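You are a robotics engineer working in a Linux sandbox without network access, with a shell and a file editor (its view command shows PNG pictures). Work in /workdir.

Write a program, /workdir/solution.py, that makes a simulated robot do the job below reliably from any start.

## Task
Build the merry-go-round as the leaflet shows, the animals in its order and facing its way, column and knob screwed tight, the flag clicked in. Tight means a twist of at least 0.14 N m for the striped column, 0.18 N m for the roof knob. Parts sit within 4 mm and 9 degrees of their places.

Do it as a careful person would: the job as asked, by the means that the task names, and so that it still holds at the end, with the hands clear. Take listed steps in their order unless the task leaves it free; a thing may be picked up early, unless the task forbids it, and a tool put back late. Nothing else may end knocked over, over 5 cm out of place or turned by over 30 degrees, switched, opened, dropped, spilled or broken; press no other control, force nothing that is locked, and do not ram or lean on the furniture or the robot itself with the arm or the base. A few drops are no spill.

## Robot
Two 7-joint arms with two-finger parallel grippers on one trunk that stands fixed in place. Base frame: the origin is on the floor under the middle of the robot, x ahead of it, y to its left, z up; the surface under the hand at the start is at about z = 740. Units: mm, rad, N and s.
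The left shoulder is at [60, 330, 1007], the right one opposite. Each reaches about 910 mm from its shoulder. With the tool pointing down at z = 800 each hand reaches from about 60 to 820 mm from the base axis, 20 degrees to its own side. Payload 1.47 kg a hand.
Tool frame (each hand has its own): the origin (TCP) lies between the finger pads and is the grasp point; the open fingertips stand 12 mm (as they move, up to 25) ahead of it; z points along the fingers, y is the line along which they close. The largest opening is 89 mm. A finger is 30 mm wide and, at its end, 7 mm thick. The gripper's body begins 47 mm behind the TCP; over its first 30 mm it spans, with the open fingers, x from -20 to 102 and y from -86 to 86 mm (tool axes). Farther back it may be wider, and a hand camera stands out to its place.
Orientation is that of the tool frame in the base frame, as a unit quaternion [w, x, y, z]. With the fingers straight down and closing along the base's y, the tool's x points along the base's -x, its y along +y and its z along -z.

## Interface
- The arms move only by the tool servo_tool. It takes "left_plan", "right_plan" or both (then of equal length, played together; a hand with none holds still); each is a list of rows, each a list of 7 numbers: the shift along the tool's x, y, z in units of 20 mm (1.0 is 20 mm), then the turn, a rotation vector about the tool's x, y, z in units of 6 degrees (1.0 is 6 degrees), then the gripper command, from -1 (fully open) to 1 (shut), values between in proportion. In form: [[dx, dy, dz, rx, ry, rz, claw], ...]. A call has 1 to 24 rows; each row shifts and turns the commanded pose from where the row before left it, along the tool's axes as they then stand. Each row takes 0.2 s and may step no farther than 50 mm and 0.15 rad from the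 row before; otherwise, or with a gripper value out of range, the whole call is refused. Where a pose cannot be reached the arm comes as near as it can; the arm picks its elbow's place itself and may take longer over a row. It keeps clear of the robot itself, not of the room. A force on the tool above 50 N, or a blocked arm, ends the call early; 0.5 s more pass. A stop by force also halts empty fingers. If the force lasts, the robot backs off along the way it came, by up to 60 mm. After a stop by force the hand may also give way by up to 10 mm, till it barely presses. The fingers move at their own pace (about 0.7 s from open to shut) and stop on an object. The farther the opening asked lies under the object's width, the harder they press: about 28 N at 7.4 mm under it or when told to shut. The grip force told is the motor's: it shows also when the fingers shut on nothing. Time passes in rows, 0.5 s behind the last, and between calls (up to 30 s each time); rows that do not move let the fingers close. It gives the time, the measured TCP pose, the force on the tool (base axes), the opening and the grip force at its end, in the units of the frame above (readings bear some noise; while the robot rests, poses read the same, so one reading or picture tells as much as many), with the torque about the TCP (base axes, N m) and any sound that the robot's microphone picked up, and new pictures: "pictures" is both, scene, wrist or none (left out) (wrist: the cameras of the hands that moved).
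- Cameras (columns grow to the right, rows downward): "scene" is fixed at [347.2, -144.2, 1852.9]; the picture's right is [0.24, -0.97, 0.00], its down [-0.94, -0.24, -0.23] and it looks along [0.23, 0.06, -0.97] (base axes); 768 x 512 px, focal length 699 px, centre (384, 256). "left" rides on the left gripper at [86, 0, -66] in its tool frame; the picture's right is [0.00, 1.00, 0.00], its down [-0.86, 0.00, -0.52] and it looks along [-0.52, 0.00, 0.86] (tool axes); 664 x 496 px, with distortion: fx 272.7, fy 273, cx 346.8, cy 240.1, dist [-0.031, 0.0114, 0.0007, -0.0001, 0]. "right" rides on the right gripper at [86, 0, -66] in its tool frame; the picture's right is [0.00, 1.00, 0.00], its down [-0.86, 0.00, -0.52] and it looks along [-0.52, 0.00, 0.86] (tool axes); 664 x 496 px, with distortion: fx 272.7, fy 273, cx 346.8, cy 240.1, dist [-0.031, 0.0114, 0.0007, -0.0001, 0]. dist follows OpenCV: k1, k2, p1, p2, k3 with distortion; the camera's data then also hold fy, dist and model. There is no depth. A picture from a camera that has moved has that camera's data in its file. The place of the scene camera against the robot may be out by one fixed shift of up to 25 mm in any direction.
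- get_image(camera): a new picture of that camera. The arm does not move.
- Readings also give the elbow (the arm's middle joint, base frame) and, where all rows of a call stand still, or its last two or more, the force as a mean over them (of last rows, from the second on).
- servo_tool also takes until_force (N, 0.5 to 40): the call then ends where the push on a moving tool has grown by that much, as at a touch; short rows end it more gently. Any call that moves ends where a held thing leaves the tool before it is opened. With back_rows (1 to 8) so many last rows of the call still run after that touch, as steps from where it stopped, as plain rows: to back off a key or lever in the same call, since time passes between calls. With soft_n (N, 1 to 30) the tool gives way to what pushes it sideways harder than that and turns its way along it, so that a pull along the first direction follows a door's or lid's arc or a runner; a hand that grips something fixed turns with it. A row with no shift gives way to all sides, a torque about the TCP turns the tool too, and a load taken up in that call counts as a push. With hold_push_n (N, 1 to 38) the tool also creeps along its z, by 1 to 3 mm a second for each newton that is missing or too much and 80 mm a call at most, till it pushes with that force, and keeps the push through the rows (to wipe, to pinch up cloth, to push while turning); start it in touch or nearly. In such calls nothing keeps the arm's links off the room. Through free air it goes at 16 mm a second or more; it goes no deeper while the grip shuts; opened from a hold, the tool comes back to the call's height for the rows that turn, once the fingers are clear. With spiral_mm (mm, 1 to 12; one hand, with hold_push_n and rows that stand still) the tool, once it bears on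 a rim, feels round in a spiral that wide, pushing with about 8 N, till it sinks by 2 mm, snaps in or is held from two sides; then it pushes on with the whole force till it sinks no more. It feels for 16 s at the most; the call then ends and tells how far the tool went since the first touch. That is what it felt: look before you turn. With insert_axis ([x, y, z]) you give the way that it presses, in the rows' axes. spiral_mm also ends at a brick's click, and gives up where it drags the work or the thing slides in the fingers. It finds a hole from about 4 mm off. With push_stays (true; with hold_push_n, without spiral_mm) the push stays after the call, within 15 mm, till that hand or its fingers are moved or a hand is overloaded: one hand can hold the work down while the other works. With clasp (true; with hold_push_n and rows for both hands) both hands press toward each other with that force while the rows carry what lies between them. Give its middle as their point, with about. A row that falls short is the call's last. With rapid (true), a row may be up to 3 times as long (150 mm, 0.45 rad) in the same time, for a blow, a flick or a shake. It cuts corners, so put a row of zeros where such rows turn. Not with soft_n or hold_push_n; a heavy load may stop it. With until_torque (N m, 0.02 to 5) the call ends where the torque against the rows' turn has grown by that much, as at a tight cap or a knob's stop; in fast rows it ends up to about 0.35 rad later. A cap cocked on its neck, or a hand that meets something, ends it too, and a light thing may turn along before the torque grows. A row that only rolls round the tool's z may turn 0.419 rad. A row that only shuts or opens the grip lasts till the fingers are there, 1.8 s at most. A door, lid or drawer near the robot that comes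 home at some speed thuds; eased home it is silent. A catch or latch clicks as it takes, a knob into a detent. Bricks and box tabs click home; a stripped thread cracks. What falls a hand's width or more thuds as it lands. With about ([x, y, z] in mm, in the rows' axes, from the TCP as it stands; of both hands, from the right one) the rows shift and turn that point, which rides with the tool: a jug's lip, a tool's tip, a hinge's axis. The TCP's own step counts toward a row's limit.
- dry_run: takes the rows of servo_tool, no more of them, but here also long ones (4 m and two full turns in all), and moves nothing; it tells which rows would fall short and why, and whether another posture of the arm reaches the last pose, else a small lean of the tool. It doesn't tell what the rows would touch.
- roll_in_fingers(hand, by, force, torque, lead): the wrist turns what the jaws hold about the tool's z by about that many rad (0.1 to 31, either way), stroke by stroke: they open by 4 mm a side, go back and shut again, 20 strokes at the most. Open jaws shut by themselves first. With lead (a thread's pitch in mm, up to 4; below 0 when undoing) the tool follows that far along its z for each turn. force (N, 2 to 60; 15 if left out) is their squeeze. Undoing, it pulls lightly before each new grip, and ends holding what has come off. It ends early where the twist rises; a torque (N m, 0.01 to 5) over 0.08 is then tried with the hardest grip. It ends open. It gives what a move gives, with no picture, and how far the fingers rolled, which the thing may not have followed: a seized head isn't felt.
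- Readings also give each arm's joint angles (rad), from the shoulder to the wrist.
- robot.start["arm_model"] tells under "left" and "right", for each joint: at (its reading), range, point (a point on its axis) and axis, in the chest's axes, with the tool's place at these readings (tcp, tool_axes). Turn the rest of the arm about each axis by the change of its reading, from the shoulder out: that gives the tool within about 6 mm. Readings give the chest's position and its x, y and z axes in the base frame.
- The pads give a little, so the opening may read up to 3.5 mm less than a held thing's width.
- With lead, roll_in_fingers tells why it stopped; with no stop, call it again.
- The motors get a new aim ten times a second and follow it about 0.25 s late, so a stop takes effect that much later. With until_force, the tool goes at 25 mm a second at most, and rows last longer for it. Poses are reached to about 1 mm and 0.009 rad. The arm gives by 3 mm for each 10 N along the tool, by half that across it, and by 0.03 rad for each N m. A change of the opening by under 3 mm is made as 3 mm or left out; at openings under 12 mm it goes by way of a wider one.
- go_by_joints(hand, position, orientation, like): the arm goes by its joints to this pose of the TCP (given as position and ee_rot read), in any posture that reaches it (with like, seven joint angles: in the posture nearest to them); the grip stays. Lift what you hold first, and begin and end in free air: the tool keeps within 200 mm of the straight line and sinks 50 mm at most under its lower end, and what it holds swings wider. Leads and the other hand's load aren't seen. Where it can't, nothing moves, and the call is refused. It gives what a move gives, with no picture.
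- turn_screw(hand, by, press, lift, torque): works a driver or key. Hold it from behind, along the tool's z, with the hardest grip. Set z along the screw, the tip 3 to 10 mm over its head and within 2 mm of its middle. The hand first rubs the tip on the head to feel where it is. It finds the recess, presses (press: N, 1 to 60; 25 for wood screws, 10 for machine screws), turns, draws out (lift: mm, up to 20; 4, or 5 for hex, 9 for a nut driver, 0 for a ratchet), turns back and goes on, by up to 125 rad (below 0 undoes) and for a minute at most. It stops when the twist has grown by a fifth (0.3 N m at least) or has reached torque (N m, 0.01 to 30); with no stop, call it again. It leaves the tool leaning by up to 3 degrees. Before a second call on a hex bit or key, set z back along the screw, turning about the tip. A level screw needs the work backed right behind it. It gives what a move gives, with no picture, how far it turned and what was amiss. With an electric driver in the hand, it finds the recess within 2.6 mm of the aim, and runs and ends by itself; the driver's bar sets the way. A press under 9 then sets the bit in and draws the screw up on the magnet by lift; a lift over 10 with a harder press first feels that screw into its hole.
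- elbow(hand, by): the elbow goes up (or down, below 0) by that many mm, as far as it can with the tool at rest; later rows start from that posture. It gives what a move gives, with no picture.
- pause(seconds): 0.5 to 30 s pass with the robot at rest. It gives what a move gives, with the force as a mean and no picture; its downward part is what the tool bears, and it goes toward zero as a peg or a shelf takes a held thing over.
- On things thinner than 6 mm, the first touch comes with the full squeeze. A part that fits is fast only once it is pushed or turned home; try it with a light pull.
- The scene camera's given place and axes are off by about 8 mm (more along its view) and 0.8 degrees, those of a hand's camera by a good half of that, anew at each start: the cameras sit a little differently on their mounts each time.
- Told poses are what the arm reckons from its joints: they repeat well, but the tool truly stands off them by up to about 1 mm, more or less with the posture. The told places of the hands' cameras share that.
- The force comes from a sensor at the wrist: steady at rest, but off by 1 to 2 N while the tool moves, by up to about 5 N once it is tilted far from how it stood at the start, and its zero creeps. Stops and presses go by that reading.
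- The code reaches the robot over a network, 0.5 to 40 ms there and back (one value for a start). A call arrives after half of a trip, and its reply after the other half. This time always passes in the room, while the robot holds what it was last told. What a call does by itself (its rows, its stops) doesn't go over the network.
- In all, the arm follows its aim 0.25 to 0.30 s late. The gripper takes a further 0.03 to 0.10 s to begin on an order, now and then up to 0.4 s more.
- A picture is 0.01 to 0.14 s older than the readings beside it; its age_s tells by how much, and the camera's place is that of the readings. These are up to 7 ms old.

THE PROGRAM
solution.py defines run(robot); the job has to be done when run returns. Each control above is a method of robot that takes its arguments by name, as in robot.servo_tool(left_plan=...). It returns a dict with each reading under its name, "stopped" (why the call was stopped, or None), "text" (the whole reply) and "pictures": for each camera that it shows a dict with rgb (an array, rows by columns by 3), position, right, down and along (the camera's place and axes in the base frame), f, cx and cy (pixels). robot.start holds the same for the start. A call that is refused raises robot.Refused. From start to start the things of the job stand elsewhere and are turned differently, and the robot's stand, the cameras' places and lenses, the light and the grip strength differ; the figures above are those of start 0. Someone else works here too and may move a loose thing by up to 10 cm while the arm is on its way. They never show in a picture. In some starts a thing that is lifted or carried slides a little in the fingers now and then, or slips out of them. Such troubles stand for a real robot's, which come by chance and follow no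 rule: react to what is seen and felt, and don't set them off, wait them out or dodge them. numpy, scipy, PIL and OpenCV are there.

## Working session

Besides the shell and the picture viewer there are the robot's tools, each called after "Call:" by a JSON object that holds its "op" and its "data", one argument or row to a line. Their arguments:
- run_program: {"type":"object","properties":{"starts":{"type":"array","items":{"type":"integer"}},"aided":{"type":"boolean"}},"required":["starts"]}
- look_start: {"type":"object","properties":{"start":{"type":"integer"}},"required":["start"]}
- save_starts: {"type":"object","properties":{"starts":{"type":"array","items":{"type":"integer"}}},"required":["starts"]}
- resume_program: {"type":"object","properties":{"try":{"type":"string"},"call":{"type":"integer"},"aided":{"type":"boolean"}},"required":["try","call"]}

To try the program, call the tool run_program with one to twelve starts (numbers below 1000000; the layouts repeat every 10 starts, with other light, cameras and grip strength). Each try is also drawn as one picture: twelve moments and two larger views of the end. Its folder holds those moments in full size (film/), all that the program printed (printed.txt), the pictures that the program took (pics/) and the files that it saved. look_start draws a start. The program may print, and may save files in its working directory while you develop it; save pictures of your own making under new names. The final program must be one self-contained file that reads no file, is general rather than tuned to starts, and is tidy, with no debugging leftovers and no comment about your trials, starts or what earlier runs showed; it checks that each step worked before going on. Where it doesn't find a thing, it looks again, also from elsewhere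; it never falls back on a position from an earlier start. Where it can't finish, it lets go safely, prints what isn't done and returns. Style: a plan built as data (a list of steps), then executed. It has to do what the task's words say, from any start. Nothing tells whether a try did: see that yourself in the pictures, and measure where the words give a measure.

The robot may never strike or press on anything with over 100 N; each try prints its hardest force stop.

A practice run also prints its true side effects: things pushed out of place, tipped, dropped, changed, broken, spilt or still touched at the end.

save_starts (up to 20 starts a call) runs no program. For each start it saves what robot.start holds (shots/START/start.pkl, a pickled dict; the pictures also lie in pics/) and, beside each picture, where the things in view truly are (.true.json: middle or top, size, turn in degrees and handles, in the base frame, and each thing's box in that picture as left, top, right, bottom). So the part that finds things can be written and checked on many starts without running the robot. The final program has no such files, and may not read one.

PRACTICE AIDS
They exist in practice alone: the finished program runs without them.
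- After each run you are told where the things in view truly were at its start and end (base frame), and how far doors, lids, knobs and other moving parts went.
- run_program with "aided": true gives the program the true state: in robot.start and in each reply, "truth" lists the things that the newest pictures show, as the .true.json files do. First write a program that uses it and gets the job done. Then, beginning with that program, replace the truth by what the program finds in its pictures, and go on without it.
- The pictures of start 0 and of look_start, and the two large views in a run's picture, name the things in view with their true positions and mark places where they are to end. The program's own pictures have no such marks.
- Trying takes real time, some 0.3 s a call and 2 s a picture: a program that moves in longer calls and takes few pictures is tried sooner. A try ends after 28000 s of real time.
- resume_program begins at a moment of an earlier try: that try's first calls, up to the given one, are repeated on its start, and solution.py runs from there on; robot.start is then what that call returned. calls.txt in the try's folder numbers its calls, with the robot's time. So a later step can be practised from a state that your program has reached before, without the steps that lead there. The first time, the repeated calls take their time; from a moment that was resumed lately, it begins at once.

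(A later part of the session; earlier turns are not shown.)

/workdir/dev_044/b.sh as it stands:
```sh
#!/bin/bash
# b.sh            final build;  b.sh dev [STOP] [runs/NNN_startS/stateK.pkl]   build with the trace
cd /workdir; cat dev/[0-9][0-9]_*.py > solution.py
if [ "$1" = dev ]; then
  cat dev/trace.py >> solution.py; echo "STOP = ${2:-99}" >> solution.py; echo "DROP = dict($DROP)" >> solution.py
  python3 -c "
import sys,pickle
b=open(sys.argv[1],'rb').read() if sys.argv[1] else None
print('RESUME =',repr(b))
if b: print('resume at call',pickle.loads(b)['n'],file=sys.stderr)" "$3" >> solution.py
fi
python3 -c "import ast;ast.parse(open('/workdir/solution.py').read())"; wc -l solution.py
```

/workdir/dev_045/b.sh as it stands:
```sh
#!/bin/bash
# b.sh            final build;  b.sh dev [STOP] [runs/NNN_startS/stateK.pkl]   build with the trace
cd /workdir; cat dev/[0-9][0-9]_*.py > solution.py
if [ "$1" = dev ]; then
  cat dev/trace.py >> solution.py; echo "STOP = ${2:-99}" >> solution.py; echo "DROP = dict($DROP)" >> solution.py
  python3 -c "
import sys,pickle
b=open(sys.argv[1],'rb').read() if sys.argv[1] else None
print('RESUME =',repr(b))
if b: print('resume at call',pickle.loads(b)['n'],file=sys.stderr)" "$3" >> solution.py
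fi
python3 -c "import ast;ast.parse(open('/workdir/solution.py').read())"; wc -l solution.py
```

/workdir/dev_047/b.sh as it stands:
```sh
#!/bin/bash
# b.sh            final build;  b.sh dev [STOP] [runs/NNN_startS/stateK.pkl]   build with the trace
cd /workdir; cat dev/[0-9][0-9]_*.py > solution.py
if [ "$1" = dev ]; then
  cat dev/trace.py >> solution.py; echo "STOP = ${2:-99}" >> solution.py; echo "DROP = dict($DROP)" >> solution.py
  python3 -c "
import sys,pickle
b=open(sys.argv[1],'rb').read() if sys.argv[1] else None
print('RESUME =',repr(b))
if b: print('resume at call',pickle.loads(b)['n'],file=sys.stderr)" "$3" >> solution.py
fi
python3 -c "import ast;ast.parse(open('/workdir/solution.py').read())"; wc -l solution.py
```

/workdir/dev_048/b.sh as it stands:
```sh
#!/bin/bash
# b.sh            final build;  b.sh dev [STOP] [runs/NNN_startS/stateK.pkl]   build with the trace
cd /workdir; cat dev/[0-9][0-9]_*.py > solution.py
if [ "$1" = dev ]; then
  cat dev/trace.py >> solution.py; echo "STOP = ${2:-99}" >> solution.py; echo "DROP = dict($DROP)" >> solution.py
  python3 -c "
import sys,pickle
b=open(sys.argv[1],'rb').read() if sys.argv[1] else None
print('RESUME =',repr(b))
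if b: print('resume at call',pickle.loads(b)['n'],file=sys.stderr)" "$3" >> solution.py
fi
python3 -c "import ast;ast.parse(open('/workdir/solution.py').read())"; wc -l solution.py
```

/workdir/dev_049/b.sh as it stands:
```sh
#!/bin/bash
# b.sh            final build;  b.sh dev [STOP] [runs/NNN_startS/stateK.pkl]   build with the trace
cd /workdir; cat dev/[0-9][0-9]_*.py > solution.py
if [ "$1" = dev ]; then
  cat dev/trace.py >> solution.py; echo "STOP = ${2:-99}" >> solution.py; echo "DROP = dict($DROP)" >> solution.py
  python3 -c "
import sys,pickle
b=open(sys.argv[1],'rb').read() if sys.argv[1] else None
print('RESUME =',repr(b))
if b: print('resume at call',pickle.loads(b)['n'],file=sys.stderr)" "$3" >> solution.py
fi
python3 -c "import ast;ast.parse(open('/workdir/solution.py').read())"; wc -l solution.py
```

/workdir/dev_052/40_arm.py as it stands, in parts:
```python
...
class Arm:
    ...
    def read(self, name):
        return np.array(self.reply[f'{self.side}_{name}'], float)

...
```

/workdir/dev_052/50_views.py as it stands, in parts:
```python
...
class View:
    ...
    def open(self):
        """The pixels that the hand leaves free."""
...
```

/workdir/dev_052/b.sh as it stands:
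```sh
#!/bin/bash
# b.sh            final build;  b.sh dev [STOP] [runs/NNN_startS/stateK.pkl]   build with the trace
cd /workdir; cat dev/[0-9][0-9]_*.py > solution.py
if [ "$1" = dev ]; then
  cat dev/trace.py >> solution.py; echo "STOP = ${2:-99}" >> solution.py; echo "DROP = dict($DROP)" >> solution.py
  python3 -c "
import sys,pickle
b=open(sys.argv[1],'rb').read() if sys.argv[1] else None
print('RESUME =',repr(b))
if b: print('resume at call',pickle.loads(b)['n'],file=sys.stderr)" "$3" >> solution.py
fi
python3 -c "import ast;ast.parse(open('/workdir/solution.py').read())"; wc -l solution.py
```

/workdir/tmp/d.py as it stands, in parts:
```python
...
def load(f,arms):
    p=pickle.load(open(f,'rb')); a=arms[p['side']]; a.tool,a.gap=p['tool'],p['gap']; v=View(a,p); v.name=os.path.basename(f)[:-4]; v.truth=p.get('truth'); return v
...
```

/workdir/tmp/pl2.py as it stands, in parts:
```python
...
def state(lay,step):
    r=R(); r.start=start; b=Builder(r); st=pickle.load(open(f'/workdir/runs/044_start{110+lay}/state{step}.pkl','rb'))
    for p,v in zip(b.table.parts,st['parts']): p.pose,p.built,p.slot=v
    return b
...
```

```bash
cd /workdir; sed -n 536,556p runs/052_start179/log.txt | cut -c1-150; python3 tmp/st.py 052_start179 920 11; dev/b.sh dev 99 tmp/state.pkl; grep -n "RESUME" -B2 -A14 dev/trace.py | head -70
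```

```text
 909  track_load v909 -> (0.65,0.01) roof off [-0.4  0.3 -0.7] yaw 0 tilt 0/0.1
 910  track_toy v910 9.00 -> True platform off [-0.5  1.4  0. ] yaw -0 tilt 0/0.1
 912  ?? practice drop roof [ 577.3 -181.2  996.3]
 914  servo r [ 574.1 -180.9 1032.3] F [ 0.1 -0.1 -0.4] gap 47.9 heard: thud
 915  travel failed R [ 574 -181 1032]z[  1   0 -10]x[10  1  1] [ 530   77 1050]z[  0   0 -10]x[9 3 0] [-0.6  0.2  0.9  1.7 -0.2  1.2  0.3] the roof s
 915  !! Dropped the roof slipped out of the fingers
 915 recover
 915 seek roof
 915  look_round [ 577.  -180.8  740. ] 300
 918   elbow r 130 [-0.3 -0.2  0.5  2.4  0.2  0.6 -0.2]
 927   elbow r 91 [-0.2 -0.2  0.9  2.3 -0.6  0.9  1.6]
 928   elbow r 91 [-0.2 -0.2  0.9  2.3 -0.6  0.9  1.6]
 931  discover [3] -> None ([], [('roof off [ -2.6   5.1 -35.2] yaw -0 tilt 9/171.3', array([ 579., -168.,  742.]))])
 931  look_round [ 579.4 -167.9  741.8] 268.60
 943  discover [3] -> None ([], [('roof off [ -2.6   4.8 -34.7] yaw -0 tilt 9/170.7', array([ 579., -168.,  742.]))])
 943  track_toy v934 9.00 -> True platform off [-0.5  1.4  0. ] yaw -0 tilt 0/0.1
 943 arrange [0] roof -> inf None None None spin 0 
 943 make_handy roof inf
 943  relay roof [  0   0 740]z[ 0  0 10]x[10  0  0] inf
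 943  relay roof [ 581 -171  764]z[ -1   1 -10]x[-5  8  2] inf [  0   0 740]z[ 0  0 10]x[10  0  0]
 943  relay roof [  0   0 773]z[-3  0  9]x[9 0 3] inf [  0   0 740]z[ 0  0 10]x[10  0  0]
2787 solution.py
104-def survey(self):
105-    DEV['builder'] = self
106:    if RESUME:
107:        state = pickle.loads(RESUME); DEV['skip'], DEV['n'] = state['step'], state['n']; DEV['time'] = state.get('time')
108-        for p, v in zip(self.table.parts, state['parts']): p.pose, p.built, p.slot = v
109-        for a, v in zip(self.arms, state['arms']): a.mount, a.gain, a.opening = v
110-        return
111-    _survey(self)
112-    for a in self.arms: log('mount', a.mount[:3, 3], np.degrees(rotvec(a.mount)))
113-Builder.survey = survey
114-_run = run
115-def run(robot):
116-    try: _run(Spy(robot))
117-    except SystemExit: pass
118-    except Exception: log(traceback.format_exc()); print(traceback.format_exc()[-300:])
119-    log(f"== end t={DEV.get('time')} cpu={time.process_time() - DEV['t0']:.0f} pics={DEV['pics']}")
120-BASES = np.array([[809, -43, 553, -39, 723, 103], [838, 8, 611, -50, 758, 199], [834, 25, 590, -29, 745, 234], [819, -178, 588, -65, 735, 150], [841, -28, 555, -31, 733, 243], [830, 53, 590, -30, 749, 188], [828, -31, 517, -12, 743, 121], [812, -62, 623, -166, 731, 110], [806, -100, 579, -52, 748, 249], [841, 151, 530, 76, 764, 305]])
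121-_servo = Arm.servoresume at call 920
```

```bash
cd /workdir; python3 - <<'E'
p='dev/trace.py'; s=open(p).read()
a="        for a, v in zip(self.arms, state['arms']): a.mount, a.gain, a.opening = v\n"
s=s.replace(a,a+"        for p in self.table.parts:\n            if p.pose is None: p.lost_at = np.array(state.get('lost', (560., 0., 740.)))\n")
open(p,'w').write(s)
import pickle
st=pickle.load(open('tmp/state.pkl','rb')); st['lost']=(577.,-181.,740.); pickle.dump(st,open('tmp/state.pkl','wb'))
E
dev/b.sh dev 99 tmp/state.pkl
```

```text
2789 solution.py
resume at call 920
```

Call:
{"op": "resume_program", "data": {
  "try": "052_start179",
  "call": 920,
  "aided": true
}}

```text
start 179: the program ran to its end; ended at 1929 s after 156 calls; force stops 0; side effects: none; picture: runs/053_start179/film.png
truly, at the start (base frame, mm): merry-go-round base middle [530.0, 76.0, 783.0], turned -71.0 degrees; bearing ring middle [748.0, -104.0, 744.0], turned 43.0 degrees; round platform middle [448.0, 370.0, 756.0], turned -98.0 degrees; square pole middle [765.0, 415.0, 805.0], turned -91.0 degrees; wooden pony middle [816.0, 547.0, 773.0], turned -159.0 degrees; square pole middle [764.0, 360.0, 805.0], turned -91.0 degrees; wooden elephant middle [667.0, 456.0, 770.0], turned 7.0 degrees; square pole middle [763.0, 305.0, 805.0], turned -91.0 degrees; wooden rabbit middle [514.0, 581.0, 774.0], turned 19.0 degrees; square pole middle [762.0, 250.0, 805.0], turned -91.0 degrees; wooden lion middle [398.0, 548.0, 768.0], turned 61.0 degrees; striped roof middle [539.0, -305.0, 763.0], turned -78.0 degrees; crown ring middle [742.0, -423.0, 744.0], turned -91.0 degrees; striped column middle [730.0, 70.0, 756.0], turned -110.0 degrees; roof knob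 middle [531.0, -114.0, 753.0], turned -163.0 degrees; peg flag middle [650.0, 321.0, 745.0], turned 158.0 degrees
truly, at the end (base frame, mm): merry-go-round base middle [530.0, 77.0, 783.0], turned -86.0 degrees; round platform middle [530.0, 76.0, 796.0], turned 100.0 degrees; square pole middle [465.0, 65.0, 840.0], turned 98.0 degrees; wooden pony middle [519.0, 141.0, 842.0], turned -171.0 degrees; square pole middle [541.0, 11.0, 840.0], turned 99.0 degrees; wooden elephant middle [466.0, 61.0, 839.0], turned -82.0 degrees; wooden rabbit middle [541.0, 11.0, 843.0], turned 9.0 degrees; square pole middle [519.0, 141.0, 840.0], turned -171.0 degrees; wooden lion middle [595.0, 88.0, 837.0], turned 99.0 degrees; striped roof middle [530.0, 77.0, 928.0], turned -30.0 degrees; crown ring middle [530.0, 77.0, 955.0], turned -30.0 degrees; striped column middle [530.0, 77.0, 891.0], turned -136.0 degrees; roof knob middle [530.0, 77.0, 971.0], turned -168.0 degrees; peg flag middle [540.0, 68.0, 1004.0], turned -39.0 degrees
the merry-go-round is built
```

```bash
cd /workdir; dev/b.sh; cat dev/90_plan.py; sed -n 1,40p dev/10_geometry.py; sed -n 296,560p dev/80_builder.py
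```

```text
2617 solution.py
# ---------------------------------------------------------------------------------------------------- the plan

@dataclass
class Step:
    part: str
    host: str                   # the part that takes it
    seat: float                 # how high over the host's foot its own ends up
    travel: float               # how far it slides from where it enters ...
    thread: float = 0.0         # ... and how far it is then screwed
    torque: float = 0.0         # N m; the least that counts as tight
    play: float = 1.5           # how far off it may be and still go in
    finish: Callable = Builder.release


TRIES = 7                                           # at each step
RIDERS = ('pony', 'elephant', 'rabbit', 'lion')     # as on the leaflet: anticlockwise from above, and facing that way

PLAN = [
    Step('bearing ring', 'base', seat=32, travel=43, play=3),
    Step('platform', 'base', seat=40, travel=35, play=3),
    Step('column', 'base', seat=75, travel=6.5, thread=5, torque=0.14, finish=Builder.screw_column),
    *(Step('pole', 'platform', seat=POLE_FOOT, travel=13.5) for _ in range(4)),
    *(Step(animal, 'pole', seat=26.5, travel=71, play=1) for animal in RIDERS),
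    Step('roof', 'column', seat=90, travel=63),
    Step('crown ring', 'column', seat=136, travel=17),
    Step('knob', 'column', seat=144, travel=2, thread=7, torque=0.18, play=1, finish=Builder.screw_knob),
    Step('flag', 'knob', seat=15, travel=11, play=2, finish=Builder.click_in),
]


@dataclass
class Job:
    """How far a step has got. If its part comes off again, it has to be done anew."""
    step: Step
    tries: int = 0
    arm: Arm = None
    part: Part = None
    fast: bool = False
    checked: bool = False

    @property
    def placed(self):
        return self.part is not None and self.part.built

    @property
    def done(self):
        return self.placed and self.checked


def run(robot):
    builder, jobs = Builder(robot), [Job(step) for step in PLAN]
    surveyed = any(builder.safely(builder.survey) for _ in range(2))
    if surveyed and not builder.safely(builder.clear_site):
        builder.recover()
    while (to_do := [job for job in jobs if not job.done]) and surveyed and to_do[0].tries < TRIES:
        if not builder.safely(builder.attempt, to_do[0]):
            builder.recover()
    builder.stand_clear()
    print('not done: ' + ', '.join(job.step.part for job in to_do) if to_do else 'the merry-go-round is built')
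"""Builds the toy merry-go-round that the leaflet shows.

Every part is known by its shape and colour.  The hand cameras are calibrated on the parts themselves, each part is
measured again right before it is gripped and while it is held, and each step is checked before the next begins.
Lengths are in mm, poses are 4 x 4 matrices in the robot's base frame.
"""
import functools
import itertools
import math
import re
from dataclasses import dataclass, field, replace
from typing import Callable

import cv2
import numpy as np
from scipy.spatial import ConvexHull, cKDTree
from scipy.spatial.transform import Rotation

rad = math.radians
X, Y, Z = np.eye(3)
TABLE_Z = 740.0


# ---------------------------------------------------------------------------------------------------- poses

def unit(v):
    v = np.asarray(v, float)
    return v / np.maximum(np.linalg.norm(v, axis=-1, keepdims=True), 1e-12)


def norm(v):
    return float(np.linalg.norm(v))


def rot(vector):
    return cv2.Rodrigues(np.asarray(vector, float))[0]


def rotvec(matrix):
    return Rotation.from_matrix(matrix[:3, :3]).as_rotvec()
        asides = [0 * X] + [length * level(k * math.pi / 4) for length in (15, 35) for k in range(8) if free]
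        ways = [[shifted(start, aside + slant * height + Z * height) for height in (3, rise / 2, rise, max(rise, 60))]
                for aside in asides for slant in (0 * X, back * free)]
        ways = [way for way in ways if min(space.hand_room(T, arm.gap) for T in way) > TIGHT - 1.5] or ways[1:2]
        way = min(ways, key=lambda way: norm((way[-1] - start)[:2, 3]) / 20 + sum(
            max(0, 3 - space.part_room(part, T @ arm.hold)) for T in trail([start, *way], 6)))
        arm.go(line(start, shifted(start, Z * 3), 1.5) + line(shifted(start, Z * 3), way[0], 8) + way[1:3])

    def lookout(self, view, site):
        """A pose near the site from which the camera sees it past the hand and its load (None if there is none)."""
        arm, space = view.arm, self.space(view.arm)
        R, target = (site.pose @ inv(arm.hold))[:3, :3], apply(site.pose, Z * site.travel)
        ball, options = 16 * np.vstack([np.eye(3), -np.eye(3)]), []
        for distance, pitch, side in itertools.product(range(140, 350, 30), (0.5, 0.3, 0.8, 0.1), (0, 0.25, -0.25)):
            spot = CAMERA + distance * unit((-pitch, side, 1))
            probes, T = apply(view.tool, spot + ball), pose(target - R @ spot, R)
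            if (view.shows(probes).all()
                    and not hidden(arm.load.shape, arm.load.pose, view.eye[:3, 3], probes).any()
                    and not any(hidden(part.shape, part.pose, apply(T, CAMERA), target[None] + Z * 15)[0]
                                for part in self.table.toy if part is not site.host)):
                options.append(T)
        strains = arm.joints.solve(options)[1] if options else []
        return next((T for limit in (1.5, 6) for T, strain in zip(options, strains)
                     if strain < limit and space.room(arm, T) > 18 and list(ways_up(arm, T, FLOORS[1], space))), None)

    def measure(self, view, site):
        """Measures the site with the camera of the hand that carries a part to it, and tells so; or else the other."""
        arm, table = view.arm, self.table
        lookout = None if arm.load.broad else self.lookout(view, site)
        if lookout is None:
            table.track_toy(self.other(arm).look(), ROUGHLY)
            return False
        self.travel(arm, lookout)
        view = arm.look()
        table.track_load(view)
        if not table.track_toy(view):
            self.inspect(arm, site.host)
        elif 0 < table.track_upright(view, site.host) < SEEN - 0.15 and site.host.name == 'pole':
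            self.confirm(arm, site.host)
        return True

    def effort(self, arm, site):
        """What it costs the arm to bring its load down on a site."""
        first, last = site.above @ inv(arm.hold), shifted(site.pose, Z * 2) @ inv(arm.hold)
        return Ways(arm, self.space(arm), [(first, last, arm.gap + RELEASE)]).cost(0)

    def line_up(self, arm, site):
        """Brings the load over its site, after measuring both."""
        table, view, planned, measured = self.table, arm.look(), site.pose, False
        table.track_load(view)
        for _ in range(3):
            measured = site.host and (measured or self.measure(view, site))
            if apart(planned, site.pose)[0] > 12 and self.effort(arm, site) > 9:
                raise Moved('the toy has been moved')
            if site.host and arm.slip > 18:
                raise Moved(f'the {arm.load.name} has slid to the fingertips')
            self.travel(arm, site.above @ inv(arm.hold))
            before, view = site.pose, arm.look()
            if site.host and not (measured and table.track_toy(view, ROUGHLY)):
                table.track_toy(self.other(arm).look(), ROUGHLY)
            slid, moved = table.track_load(view)[0] > 6, apart(before, site.pose)[0] > 6
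            if not (slid or moved):
                return
            measured = measured and not moved

    def sink(self, arm, site, bottom):
        """Lowers the load to that height over its seat, giving way if pushed aside; tells whether it got there."""
        free = arm.read('contact_force')
        for _ in range(5):
            left = site.height(arm.load) - bottom
            if left < 12 or arm.shift(-Z * (left - 5), 3, until_force=6):
                arm.shift(-Z * (site.height(arm.load) - bottom + 2), 1, until_force=4)
            if site.height(arm.load) < bottom + 2:
                return True
            arm.follow([shifted(arm.aim, -Z * 3)] * 2)
            push = arm.read('contact_force') - free
            blocked = push[2] > 3.3
            if blocked and norm(push[:2]) < 1.2:
                break
            aside = 0.2 * push[:2].clip(-6, 6) + 0.6 * blocked * unit(push[:2])
            arm.follow([shifted(arm.aim, np.r_[aside, 3.5 * blocked])] * 2)
        return False

    def starts_thread(self, arm):
        """Turns the load half round under a light push, and tries with a light pull whether a thread holds it."""
        axis, back = arm.load.pose[:3, 3], max(0.0, 0.5 - arm.read('joint angles')[6])
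        arm.follow([turned(arm.aim, Z * angle, axis) for angle in np.linspace(0, back, 2 + int(back / 0.13))])
        arm.follow([turned(arm.aim, -Z * angle, axis) for angle in np.linspace(0, 3, 23)], hold_push_n=4)
        arm.shift(Z * 1.2)
        return not arm.shift(Z * 13, 0.6, until_force=6.5)

    def enter(self, arm, site, step):
        """Feels round the site till the load goes in. Where the way in is too short to tell by, a thread has to."""
        for offset in pecks(1.2 * step.play):
            start = shifted(site.pose, Z * (site.travel + 5) + offset) @ inv(arm.hold)
            arm.go(line(arm.aim, start, 8))
            arm.correct(start)
            sunk = self.sink(arm, site, max(site.travel - 8, site.travel / 5))
            if self.starts_thread(arm) if site.travel < 4 else sunk:
                return
            arm.shift(Z * (site.travel + 5 - site.height(arm.load)), 2, until_force=7)
            if step.host == 'pole':     # a miss may have turned the platform, or swivelled the animal
                view = arm.look()
                self.table.track_load(view)
                self.table.track_toy(view, ROUGHLY)
        arm.shift(Z * CLEAR, 4, until_force=7)
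        raise Trouble(f'the {step.part} does not go in')

    def lower(self, arm, site):
        """Slides the load down to its seat. Where it jams, rocking the hand swivels it straight between the fingers."""
        for _ in range(3):
            if self.sink(arm, site, 0.5) or site.height(arm.load) < 7:
                return
            start, pivot = arm.aim, apply(arm.load.pose, Z * 15)
            for lean in (0.12, -0.12, 0.07, -0.07, 0):
                arm.follow(line(arm.aim, turned(start, start[:3, 1] * lean, pivot), 2), until_force=10)

    def let_go(self, arm, opening=0.0):
        arm.load = None
        arm.relax()
        arm.set_gap(max(arm.gap + RELEASE, opening))
        arm.go(line(arm.aim, backed(arm.aim, 45), 10))

    def set_down(self, arm, site):
        part, up = arm.load, arm.load.source.pose[2, :3]
        self.line_up(arm, site)
        arm.go([shifted(site.pose @ inv(arm.hold), Z * (site.travel + 8))])
        self.lower(arm, site)
        self.let_go(arm, arm.grip.opening - 4)
        part.pose = site.pose
        if site.pose[2, :3] @ up < 0.97:
            part.lose()                 # it has been turned over, and may have tipped on


# ---------------------------------------------------------------------------------------------------- building

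PITCH = 1.25                # of both threads
TWIST = 0.26                # N m; what they are tightened with
ROD_TOP, PALM = 152.6, 47.2
COLUMN_TURNERS = grips((0, 0, ROD_TOP - PALM + 9 - fingertip(32)), 32, 0, ALL_ROUND, (0,))
FLAG_PRESSERS = grips((0, 0, 68), 0, 0, ALL_ROUND, (0, 12, 24))
POLE_PUSHERS = grips((0, 0, 104), 10, 6, FOUR_SIDES, (0, 15, 30))


class Builder(Handler):
    """Carries out the steps of the plan."""

    def __init__(self, robot):
        super().__init__(robot, ['leaflet', 'base', 'platform', 'roof', 'column', 'elephant', 'rabbit', 'lion',
                                 'crown ring', 'flag', 'bearing ring', 'pony', *['pole'] * 4, 'knob', 'holder'])
        self.failures = []      # the arms and grips with which something went wrong

    def sites(self, step):
        table, seat = self.table, pose(Z * (step.seat + step.thread))
        poles = table.all('pole', built=True)
        if step.part == 'pole':
            return [Site(table['platform'], hole(slot) @ turned(seat, Z * k * SQUARE, Z), step.travel, slot)
                    for slot in range(4) for k in range(4) if all(pole.slot != slot for pole in poles)]
        if step.host == 'pole':
            firsts = [part.slot - RIDERS.index(part.name) for part in table.toy if part.name in RIDERS]
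            return [Site(pole, turned(seat, Z * SQUARE, Z), step.travel, pole.slot) for pole in poles
                    if all(pole.slot == (first + RIDERS.index(step.part)) % 4 for first in firsts)]
        return [Site(table[step.host], turned(seat, Z * rad(yaw), Z), step.travel) for yaw in ALL_ROUND]

    def best(self, takes, sites, *obstacles):
        parts = {part for part, _ in takes}
        spaces = [Space([*self.table.clouds(*gone), *obstacles]) for gone in ((), parts if len(parts) == 1 else ())]
        return choose(self.arms, *spaces, takes, sites, self.failures)

    def arrange(self, takes, step):
        """The best choice for a step, also counting on turns of the platform."""
        poles = self.table.all('pole', built=True)
        for pole in poles:
            self.table.straighten(pole)
        best = self.best(takes, self.sites(step))
        for angle in (45, -45, 90, -90, 135, -135, 180) if poles and step.host in ('platform', 'pole') else ():
            toll = 1.5 + abs(angle) / 150
            if best.cost > toll + 1.8:
                self.table.spin(rad(angle))
                choice = self.best(takes, self.sites(step))
                self.table.spin(-rad(angle))
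                best = min(best, replace(choice, cost=choice.cost + toll, spin=angle), key=lambda choice: choice.cost)
        return best

    def fetch(self, step):
        """Gets the step's part into a hand that can fit it; if need be, the part or the platform is moved first."""
        bearable = 9
        for _ in range(8):
            parts = self.whereabouts(step.part)
            choice = self.arrange(grips_on(parts, final=True), step)
            try:
                if choice.cost > bearable and self.make_handy((self.table.strays + parts)[0], choice.cost):
                    bearable = 1e3
                elif choice.cost == math.inf:
                    break
                elif choice.spin:
                    self.spin(rad(np.clip(choice.spin, -90, 90)))
                else:
                    if choice.part.broad:
                        self.inspect(choice.arm, choice.site.host)
                        self.confirm_animals(choice.arm)
                    self.failures.append((choice.arm, choice.grip.name))
                    self.pick(choice.arm, choice.part, choice.grip)
                    return choice
            except Moved:
                if any(arm.load for arm in self.arms):
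                    raise
                self.failures.clear()
        parts[0].lose()
        raise Trouble(f'the {step.part} cannot be picked up')

    def free_spot(self, part, side):
        """A place for the part on the left (1) or right (-1) of the table, with room round it and in easy reach."""
        spots = np.array(list(itertools.product(range(380, 661, 20), side * np.arange(0, 481, 20))), float)
        room = cKDTree(np.vstack(self.table.clouds(part))[:, :2]).query(spots)[0] - part.shape.radius
        room = np.minimum(room, np.linalg.norm(spots - self.table['base'].middle[:2], axis=1) - 190)
        merit = np.minimum(room, 60) - np.linalg.norm(spots - (450, 0), axis=1) / 10 - 1e3 * (room < 25)
        return spots[np.argmax(merit)]

    def stopovers(self, part, stance, side):
        """Poses for the part on a free spot, turned this way and that."""
        spot = self.free_spot(part, side)
        return [Site(None, part.moved(stance, spot, rad(yaw))) for yaw in range(0, 360, 45)]

    def cost_from(self, T, part, sites, final=False):
        """What it would cost to bring the part to one of the sites if it had the pose T."""
        was, part.pose = part.pose, T
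        cost = self.best(grips_on([part], final), sites).cost
        part.pose = was
        return cost

    def shunt(self, choice):
        """Carries a part to a site beside the toy; tells whether the choice has an arm for that."""
        if choice.arm:
            self.failures.append((choice.arm, choice.grip.name))
            self.pick(choice.arm, choice.part, choice.grip)
            self.set_down(choice.arm, choice.site)
            self.failures.pop()
        return bool(choice.arm)

    def relay(self, part, stance, cost, onward=None):
        """Sets the part down in a stance where it costs less than that to take it, either for fitting it or for
        bringing it into the onward stance; tells whether it could."""
        best, takes = Choice(cost - 2), grips_on([part], final=False)
        for side in sorted((1, -1), key=lambda side: -side * part.middle[1]):
            ends = self.stopovers(part, onward, side) if onward is not None else None
            for spot in self.stopovers(part, stance, side):
                choice = self.best(takes, [spot])
                if choice.cost < math.inf:
                    choice.cost = choice.cost / 3 + self.cost_from(spot.pose, part, ends or [spot], final=not ends)
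                best = min(best, choice, key=lambda choice: choice.cost)
            if self.shunt(best):
                return True
        return False

    def escapes(self, part, space):
        """Straight ways that take a part out into free room; those on which it rolls or brushes a thing come last."""
        cloud, spots = apply(part.pose, part.shape.cloud), cKDTree([self.free_spot(part, side) for side in (1, -1)])
        outline, (low, high) = cloud[ConvexHull(cloud[:, :2]).vertices, :2], np.percentile(cloud[:, 2], (0, 100)) + 3
        things = space.points[(space.points[:, 2] < high) & (np.linalg.norm(space.points - part.middle, axis=1) < 350)]
        limits = np.where(things[:, 2] < low, math.inf, np.maximum(depths(outline, things) + 1, -6))
        rolls, ways = part.kind.period != ONE_WAY and abs(part.pose[2, 2]) < 0.5, []
        for length, angle in itertools.product(range(40, 201, 20), range(0, 360, 9)):
            way, rolling = length * level(heading(part.pose[:, 2]) + rad(angle)), rolls and 18 < angle % 180 < 162
            room = -depths(outline + way[:2], things).max(initial=-50)
```

```bash
cd /workdir; cat dev/70_table.py
```

```text
# ---------------------------------------------------------------------------------------------------- the table

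NUDGE = 150.0               # how far from where it was a part is looked for first
ROUGHLY = 9.0               # how far off a poor view of the toy may be
OVER_ALL = TABLE_Z + 95     # the height that clears every loose part


class Table:
    """What is known of the things on the table, kept up to date from pictures."""

    def __init__(self, names):
        self.parts = [Part(name) for name in names]

    def __getitem__(self, name):
        return next(part for part in self.parts if part.name == name)

    def all(self, name, built):
        return [part for part in self.parts if part.name == name and part.built == built]

    @property
    def toy(self):
        return [part for part in self.parts if part.built]

    @property
    def riders(self):
        """The platform, and the parts of the toy that turn with it."""
        return [part for part in self.toy if part.name == 'platform' or part.slot is not None]

    @property
    def loose(self):
        return [part for part in self.parts if part.pose is not None and part.kind.grips and not part.built]

    @property
    def strays(self):
        """The loose parts that have fallen on the platform."""
        platform = self['platform']
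        return [part for part in self.loose if platform.built and norm(part.middle - platform.middle) < 95]

    @property
    def missing(self):
        return [part for part in self.parts if part.pose is None]

    def clouds(self, *without):
        return [apply(part.pose, part.shape.cloud) for part in self.parts
                if part.pose is not None and part not in without]

    def headroom(self, load, way):
        """The height at which a load passes over the loose parts along a way, even if they have been moved since."""
        near = [part for part in self.loose if part is not load and not part.racked
                and min(norm(T[:2, 3] - part.middle[:2]) for T in way) < 100 + part.shape.radius + load.shape.radius]
        top = max((apply(part.pose, part.shape.corners)[:, 2].max() for part in near), default=TABLE_Z + 15)
        return OVER_ALL if self.missing else min(OVER_ALL, top + 20)

    def carry(self, parts, change):
        for part in parts:
            part.pose = change @ part.pose

    def spin(self, angle):
        self.carry(self.riders + self.strays, turned(np.eye(4), Z * angle, self['platform'].pose[:3, 3]))

    def straighten(self, pole):
        """Takes a pole of the toy to stand upright; it has some play in its hole."""
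        pole.pose = self['platform'].pose @ hole(pole.slot) @ pose(Z * POLE_FOOT)

    def discover(self, views):
        """Looks in the pictures for the parts whose places are not known."""
        for name in dict.fromkeys(part.name for part in self.missing if part.name not in ('leaflet', 'holder')):
            wanted = [part for part in self.missing if part.name == name]
            for part, T in zip(wanted, find(views, wanted[0], wanted[0].stances, self.parts, len(wanted))):
                part.pose = T
        poles, holder = self.all('pole', built=False), self['holder']
        if holder.pose is None and sum(pole.pose is not None for pole in poles) == 4:
            holder.pose = find_holder(views, holder, poles, self.parts)[0]
            for pole in poles:
                pole.pose = pose(pole.pose[:3, 3], holder.pose[:3, :3])

    def examine(self, views, part):
        """Makes out in pictures from close by how a part lies that was found from afar; tells whether it is there."""
        rough, part.pose = part.pose, None
        self.discover(views)
        if part.pose is None and views:
            T, score = polish(views, part, rough, self.parts, True)
            part.pose = T if score > FOUND else None
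        return part.pose is not None

    def relocate(self, view, part):
        """Measures a loose part anew, at its old place or near it; tells whether the picture shows it."""
        best = settle([view], part, part.pose, self.parts, 3, True)
        if best[1] < (SEEN if part.name == 'pole' else 0.78):
            rivals = [search([view], part, T, self.parts, present=True)
                      for T in find([view], part, [part.pose], self.parts, 3, True)]
            rivals = [(T, score - 0.05) for T, score in [locate([view], part, part.pose, self.parts, 9, True), *rivals]
                      if apart(T, part.pose)[0] < (NUDGE if score > FOUND + 0.04 else 15)]
            best = max([best, *rivals], key=lambda result: result[1] - 0.04 * apart(result[0], part.pose)[1])
        part.pose = best[0] if best[1] > SEEN - 0.04 else part.pose
        return best[1] > SEEN - 0.04

    def review(self, view, *but):
        """Follows up the loose parts that are no longer where the picture should show them."""
        for part in self.loose:
            limit = SEEN - 0.1 if part.name == 'pole' else FOUND
            if (part not in but and view.scale(part.middle) > 0.55
                    and Edges(view, part, part.pose, self.parts).share > 0.8
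                    and search([view], part, part.pose, self.parts, 4, present=True)[1] < limit):
                self.relocate(view, part)

    def check_neighbours(self, views, fallen):
        """A part that falls may push others aside, topple them or knock them off the platform."""
        toy_in_sight = any(self.track_toy(view, ROUGHLY) for view in views)
        for part in self.loose + self.riders[1:] * toy_in_sight:
            clear = [view for view in views if Edges(view, part, part.pose, self.parts).share > 0.6]
            if part is fallen or len(clear) < 2:
                continue
            was = part.pose, part.built, part.slot, None
            T, score = settle(clear, part, part.pose, self.parts, 3, True)
            if score > (SEEN if part.racked or part.built else 0.7):
                part.pose = part.pose if part.built else T
                continue
            part.lose()
            self.discover(views)
            if was[1] and (part.pose is None or part.pose[2, 2] > 0.95 and part.pose[2, 3] > TABLE_Z + 30):
                part.pose, part.built, part.slot, part.lost_at = was
            elif part.pose is None:
                part.pose = was[0]

    def toy_shift(self, view):
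        """How far the toy has been shifted along the table, judged by its round parts."""
        def best(offset, span):
            self.carry(self.toy, pose(offset))
            others = [part for part in self.parts if part.slot is None]
            sets = list(filter(None, (Edges(view, part, part.pose, others, 140) for part in others if part.built)))
            self.carry(self.toy, pose(-offset))
            shift, score = best_shift(sets, span, present=span < 10)
            return offset + shift, evidence(sets, score)

        tries = [best(np.r_[x, y, 0], 21) for x, y in itertools.product(range(-120, 121, 40), repeat=2)
                 if math.hypot(x, y) < 130]
        for count, span in ((6, 10), (3, 4)):
            tries = [best(offset, span) for offset, _ in sorted(tries, key=lambda result: -result[1])[:count]]
        return max(tries, key=lambda result: result[1])[0]

    def track_toy(self, view, ignore=0.0):
        """Measures where the toy stands and how its platform is turned; shifts of less than `ignore` are left out."""
        broad = [part for part in self.toy if part.broad]
        anchor = broad[-1] if broad[-1].name != 'roof' or view.eye[2, 3] > broad[-1].pose[2, 3] + 40 else broad[-2]
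        poles = self.all('pole', built=True) * (anchor.name == 'platform')
        model = Part('platform', platform_shape(tuple(pole.slot for pole in poles))) if poles else anchor
        others = [part for part in self.parts if part is not anchor and part not in poles]
        T, score = settle([view], model, anchor.pose, others, 4, True)
        if 0 < score < 0.86:
            shift = self.toy_shift(view)
            self.carry(self.toy, pose(shift))
            rival = locate([view], model, anchor.pose, others, 4, True)
            self.carry(self.toy, pose(-shift))
            if rival[1] > max(score + 0.03, FOUND if norm(shift) > 10 else SEEN):
                T, score = rival
        turn = wrap(heading(T[:, 0]) - heading(anchor.pose[:, 0]), SQUARE) * (anchor.name == 'platform')
        if score > SEEN and max(apart(anchor.pose, T)[0], abs(turn) * HOLE_RADIUS) > ignore:
            self.move_toy(anchor, T)
            if 0 < len(poles) < 4:
                self.move_toy(anchor, refine([view], anchor, on_table(anchor.pose), self.parts, (2, 1.5)))
            if poles:
                self.track_riders(view)
        return score > SEEN

    def track_riders(self, view):
        """The platform looks the same after a quarter turn: only what stands on it tells which way round it is."""
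        riders, weights = [part for part in self.riders if part.slot is not None], [0.2, 0, 0, 0]
        for quarter in range(4):
            scores = [search([view], part, part.pose, self.parts, 2, present=True)[1] for part in riders]
            weights[quarter] += sum(score - 0.45 for score in scores if score)
            self.spin(SQUARE)
        self.spin(SQUARE * np.argmax(weights) * (len(riders) != 4))

    def move_toy(self, anchor, T):
        self.carry(self.toy, pose(np.r_[T[:2, 3] - anchor.pose[:2, 3], 0]))
        if anchor.name == 'platform':
            self.spin(wrap(heading(T[:, 0]) - heading(anchor.pose[:, 0]), SQUARE))

    def track_upright(self, view, part):
        """Measures how a pole leans, or else the toy's place by this part; tells how well the picture fits."""
        lean, play = (0.025, 0.3) if part.name == 'pole' else (0.002, 1.5)
        if part.name == 'pole':
            self.straighten(part)
        guess = Guess(part.pose, part.pose @ pose(Z * 8), (play, play, 0.4, lean, lean, 0.015))
        T = refine([view], part, guess, self.parts, (5, 3.5, 2.5, 1.5))
        score = search([view], part, T, self.parts, present=True)[1]
        if score > SEEN and part.name == 'pole':
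            part.pose = T
        elif score > SEEN and part.slot is None and Edges(view, part, T, self.parts).share > 0.6:
            self.carry(self.toy, pose(np.r_[(apply(T, part.heart) - part.middle)[:2], 0]))
        return score

    def track_load(self, view):
        """Measures how the part sits in the hand; tells how far it has slid.

        A slide straight down is readily believed; any other takes a clear gain in the picture, a swivel a clearer one.
        A part that has all but slipped out may be left hanging far down, and askew.
        """
        arm, part = view.arm, view.arm.load
        frame, believed = view.tool @ pose(apply(arm.hold, arm.grip.point)), view.tool @ arm.hold
        down = frame[:3, 1] * frame[2, 1] - Z       # between the pads

        def fit(T, slide=0.5, swivel=0.004):
            return refine([view], part, Guess(T, frame, (slide, 0.3, slide, 0.004, swivel, 0.01)), ())

        def best(angles, depths):
            swung = [turned(believed, frame[:3, 1] * rad(angle), frame[:3, 3]) for angle in angles]
            tries = [search([view], part, shifted(T, down * depth), (), 8, frame[:3, [0, 2]].T, True)
                     for T in swung for depth in depths]
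            return max(tries, key=lambda result: result[1])[0]

        part.pose, thin = fit(believed), 0.2 * (part.name == 'pole')
        sunk = fit(max((shifted(believed, down * depth) for depth in (3, 4.5, 6, 7.5, 9, 11)),
                       key=lambda T: advantage(view, part, T, part.pose, 1)))
        slid, swivelled = fit(best([0], [0]), 4), fit(best(range(-20, 21, 4), [0]), 4, 0.08)
        hanging = fit(best(range(-12, 13, 4), (14, 26)), 4, 0.08)
        rivals = [(sunk, 1, 0.1), (slid, 2, 0.15 + thin), (swivelled, 2, 0.35 + thin)]
        if apply(believed - hanging, part.heart)[2] > 9 and advantage(view, part, hanging, part.pose, 2) > 0.2 + thin:
            rivals.append((hanging, 1, 0.02))
        for rival, pixels, margin in rivals:
            if advantage(view, part, rival, part.pose, pixels) > margin:
                part.pose = rival
        arm.hold = inv(view.tool) @ part.pose
        return apart(believed, part.pose)
```

```bash
cd /workdir; dev/b.sh; cp -r dev dev_054; cp solution.py solution_054.py; grep -nE "open\(|pickle|truth|practice|DEV" solution.py
```

```text
2617 solution.py
803:    def open(self):
```

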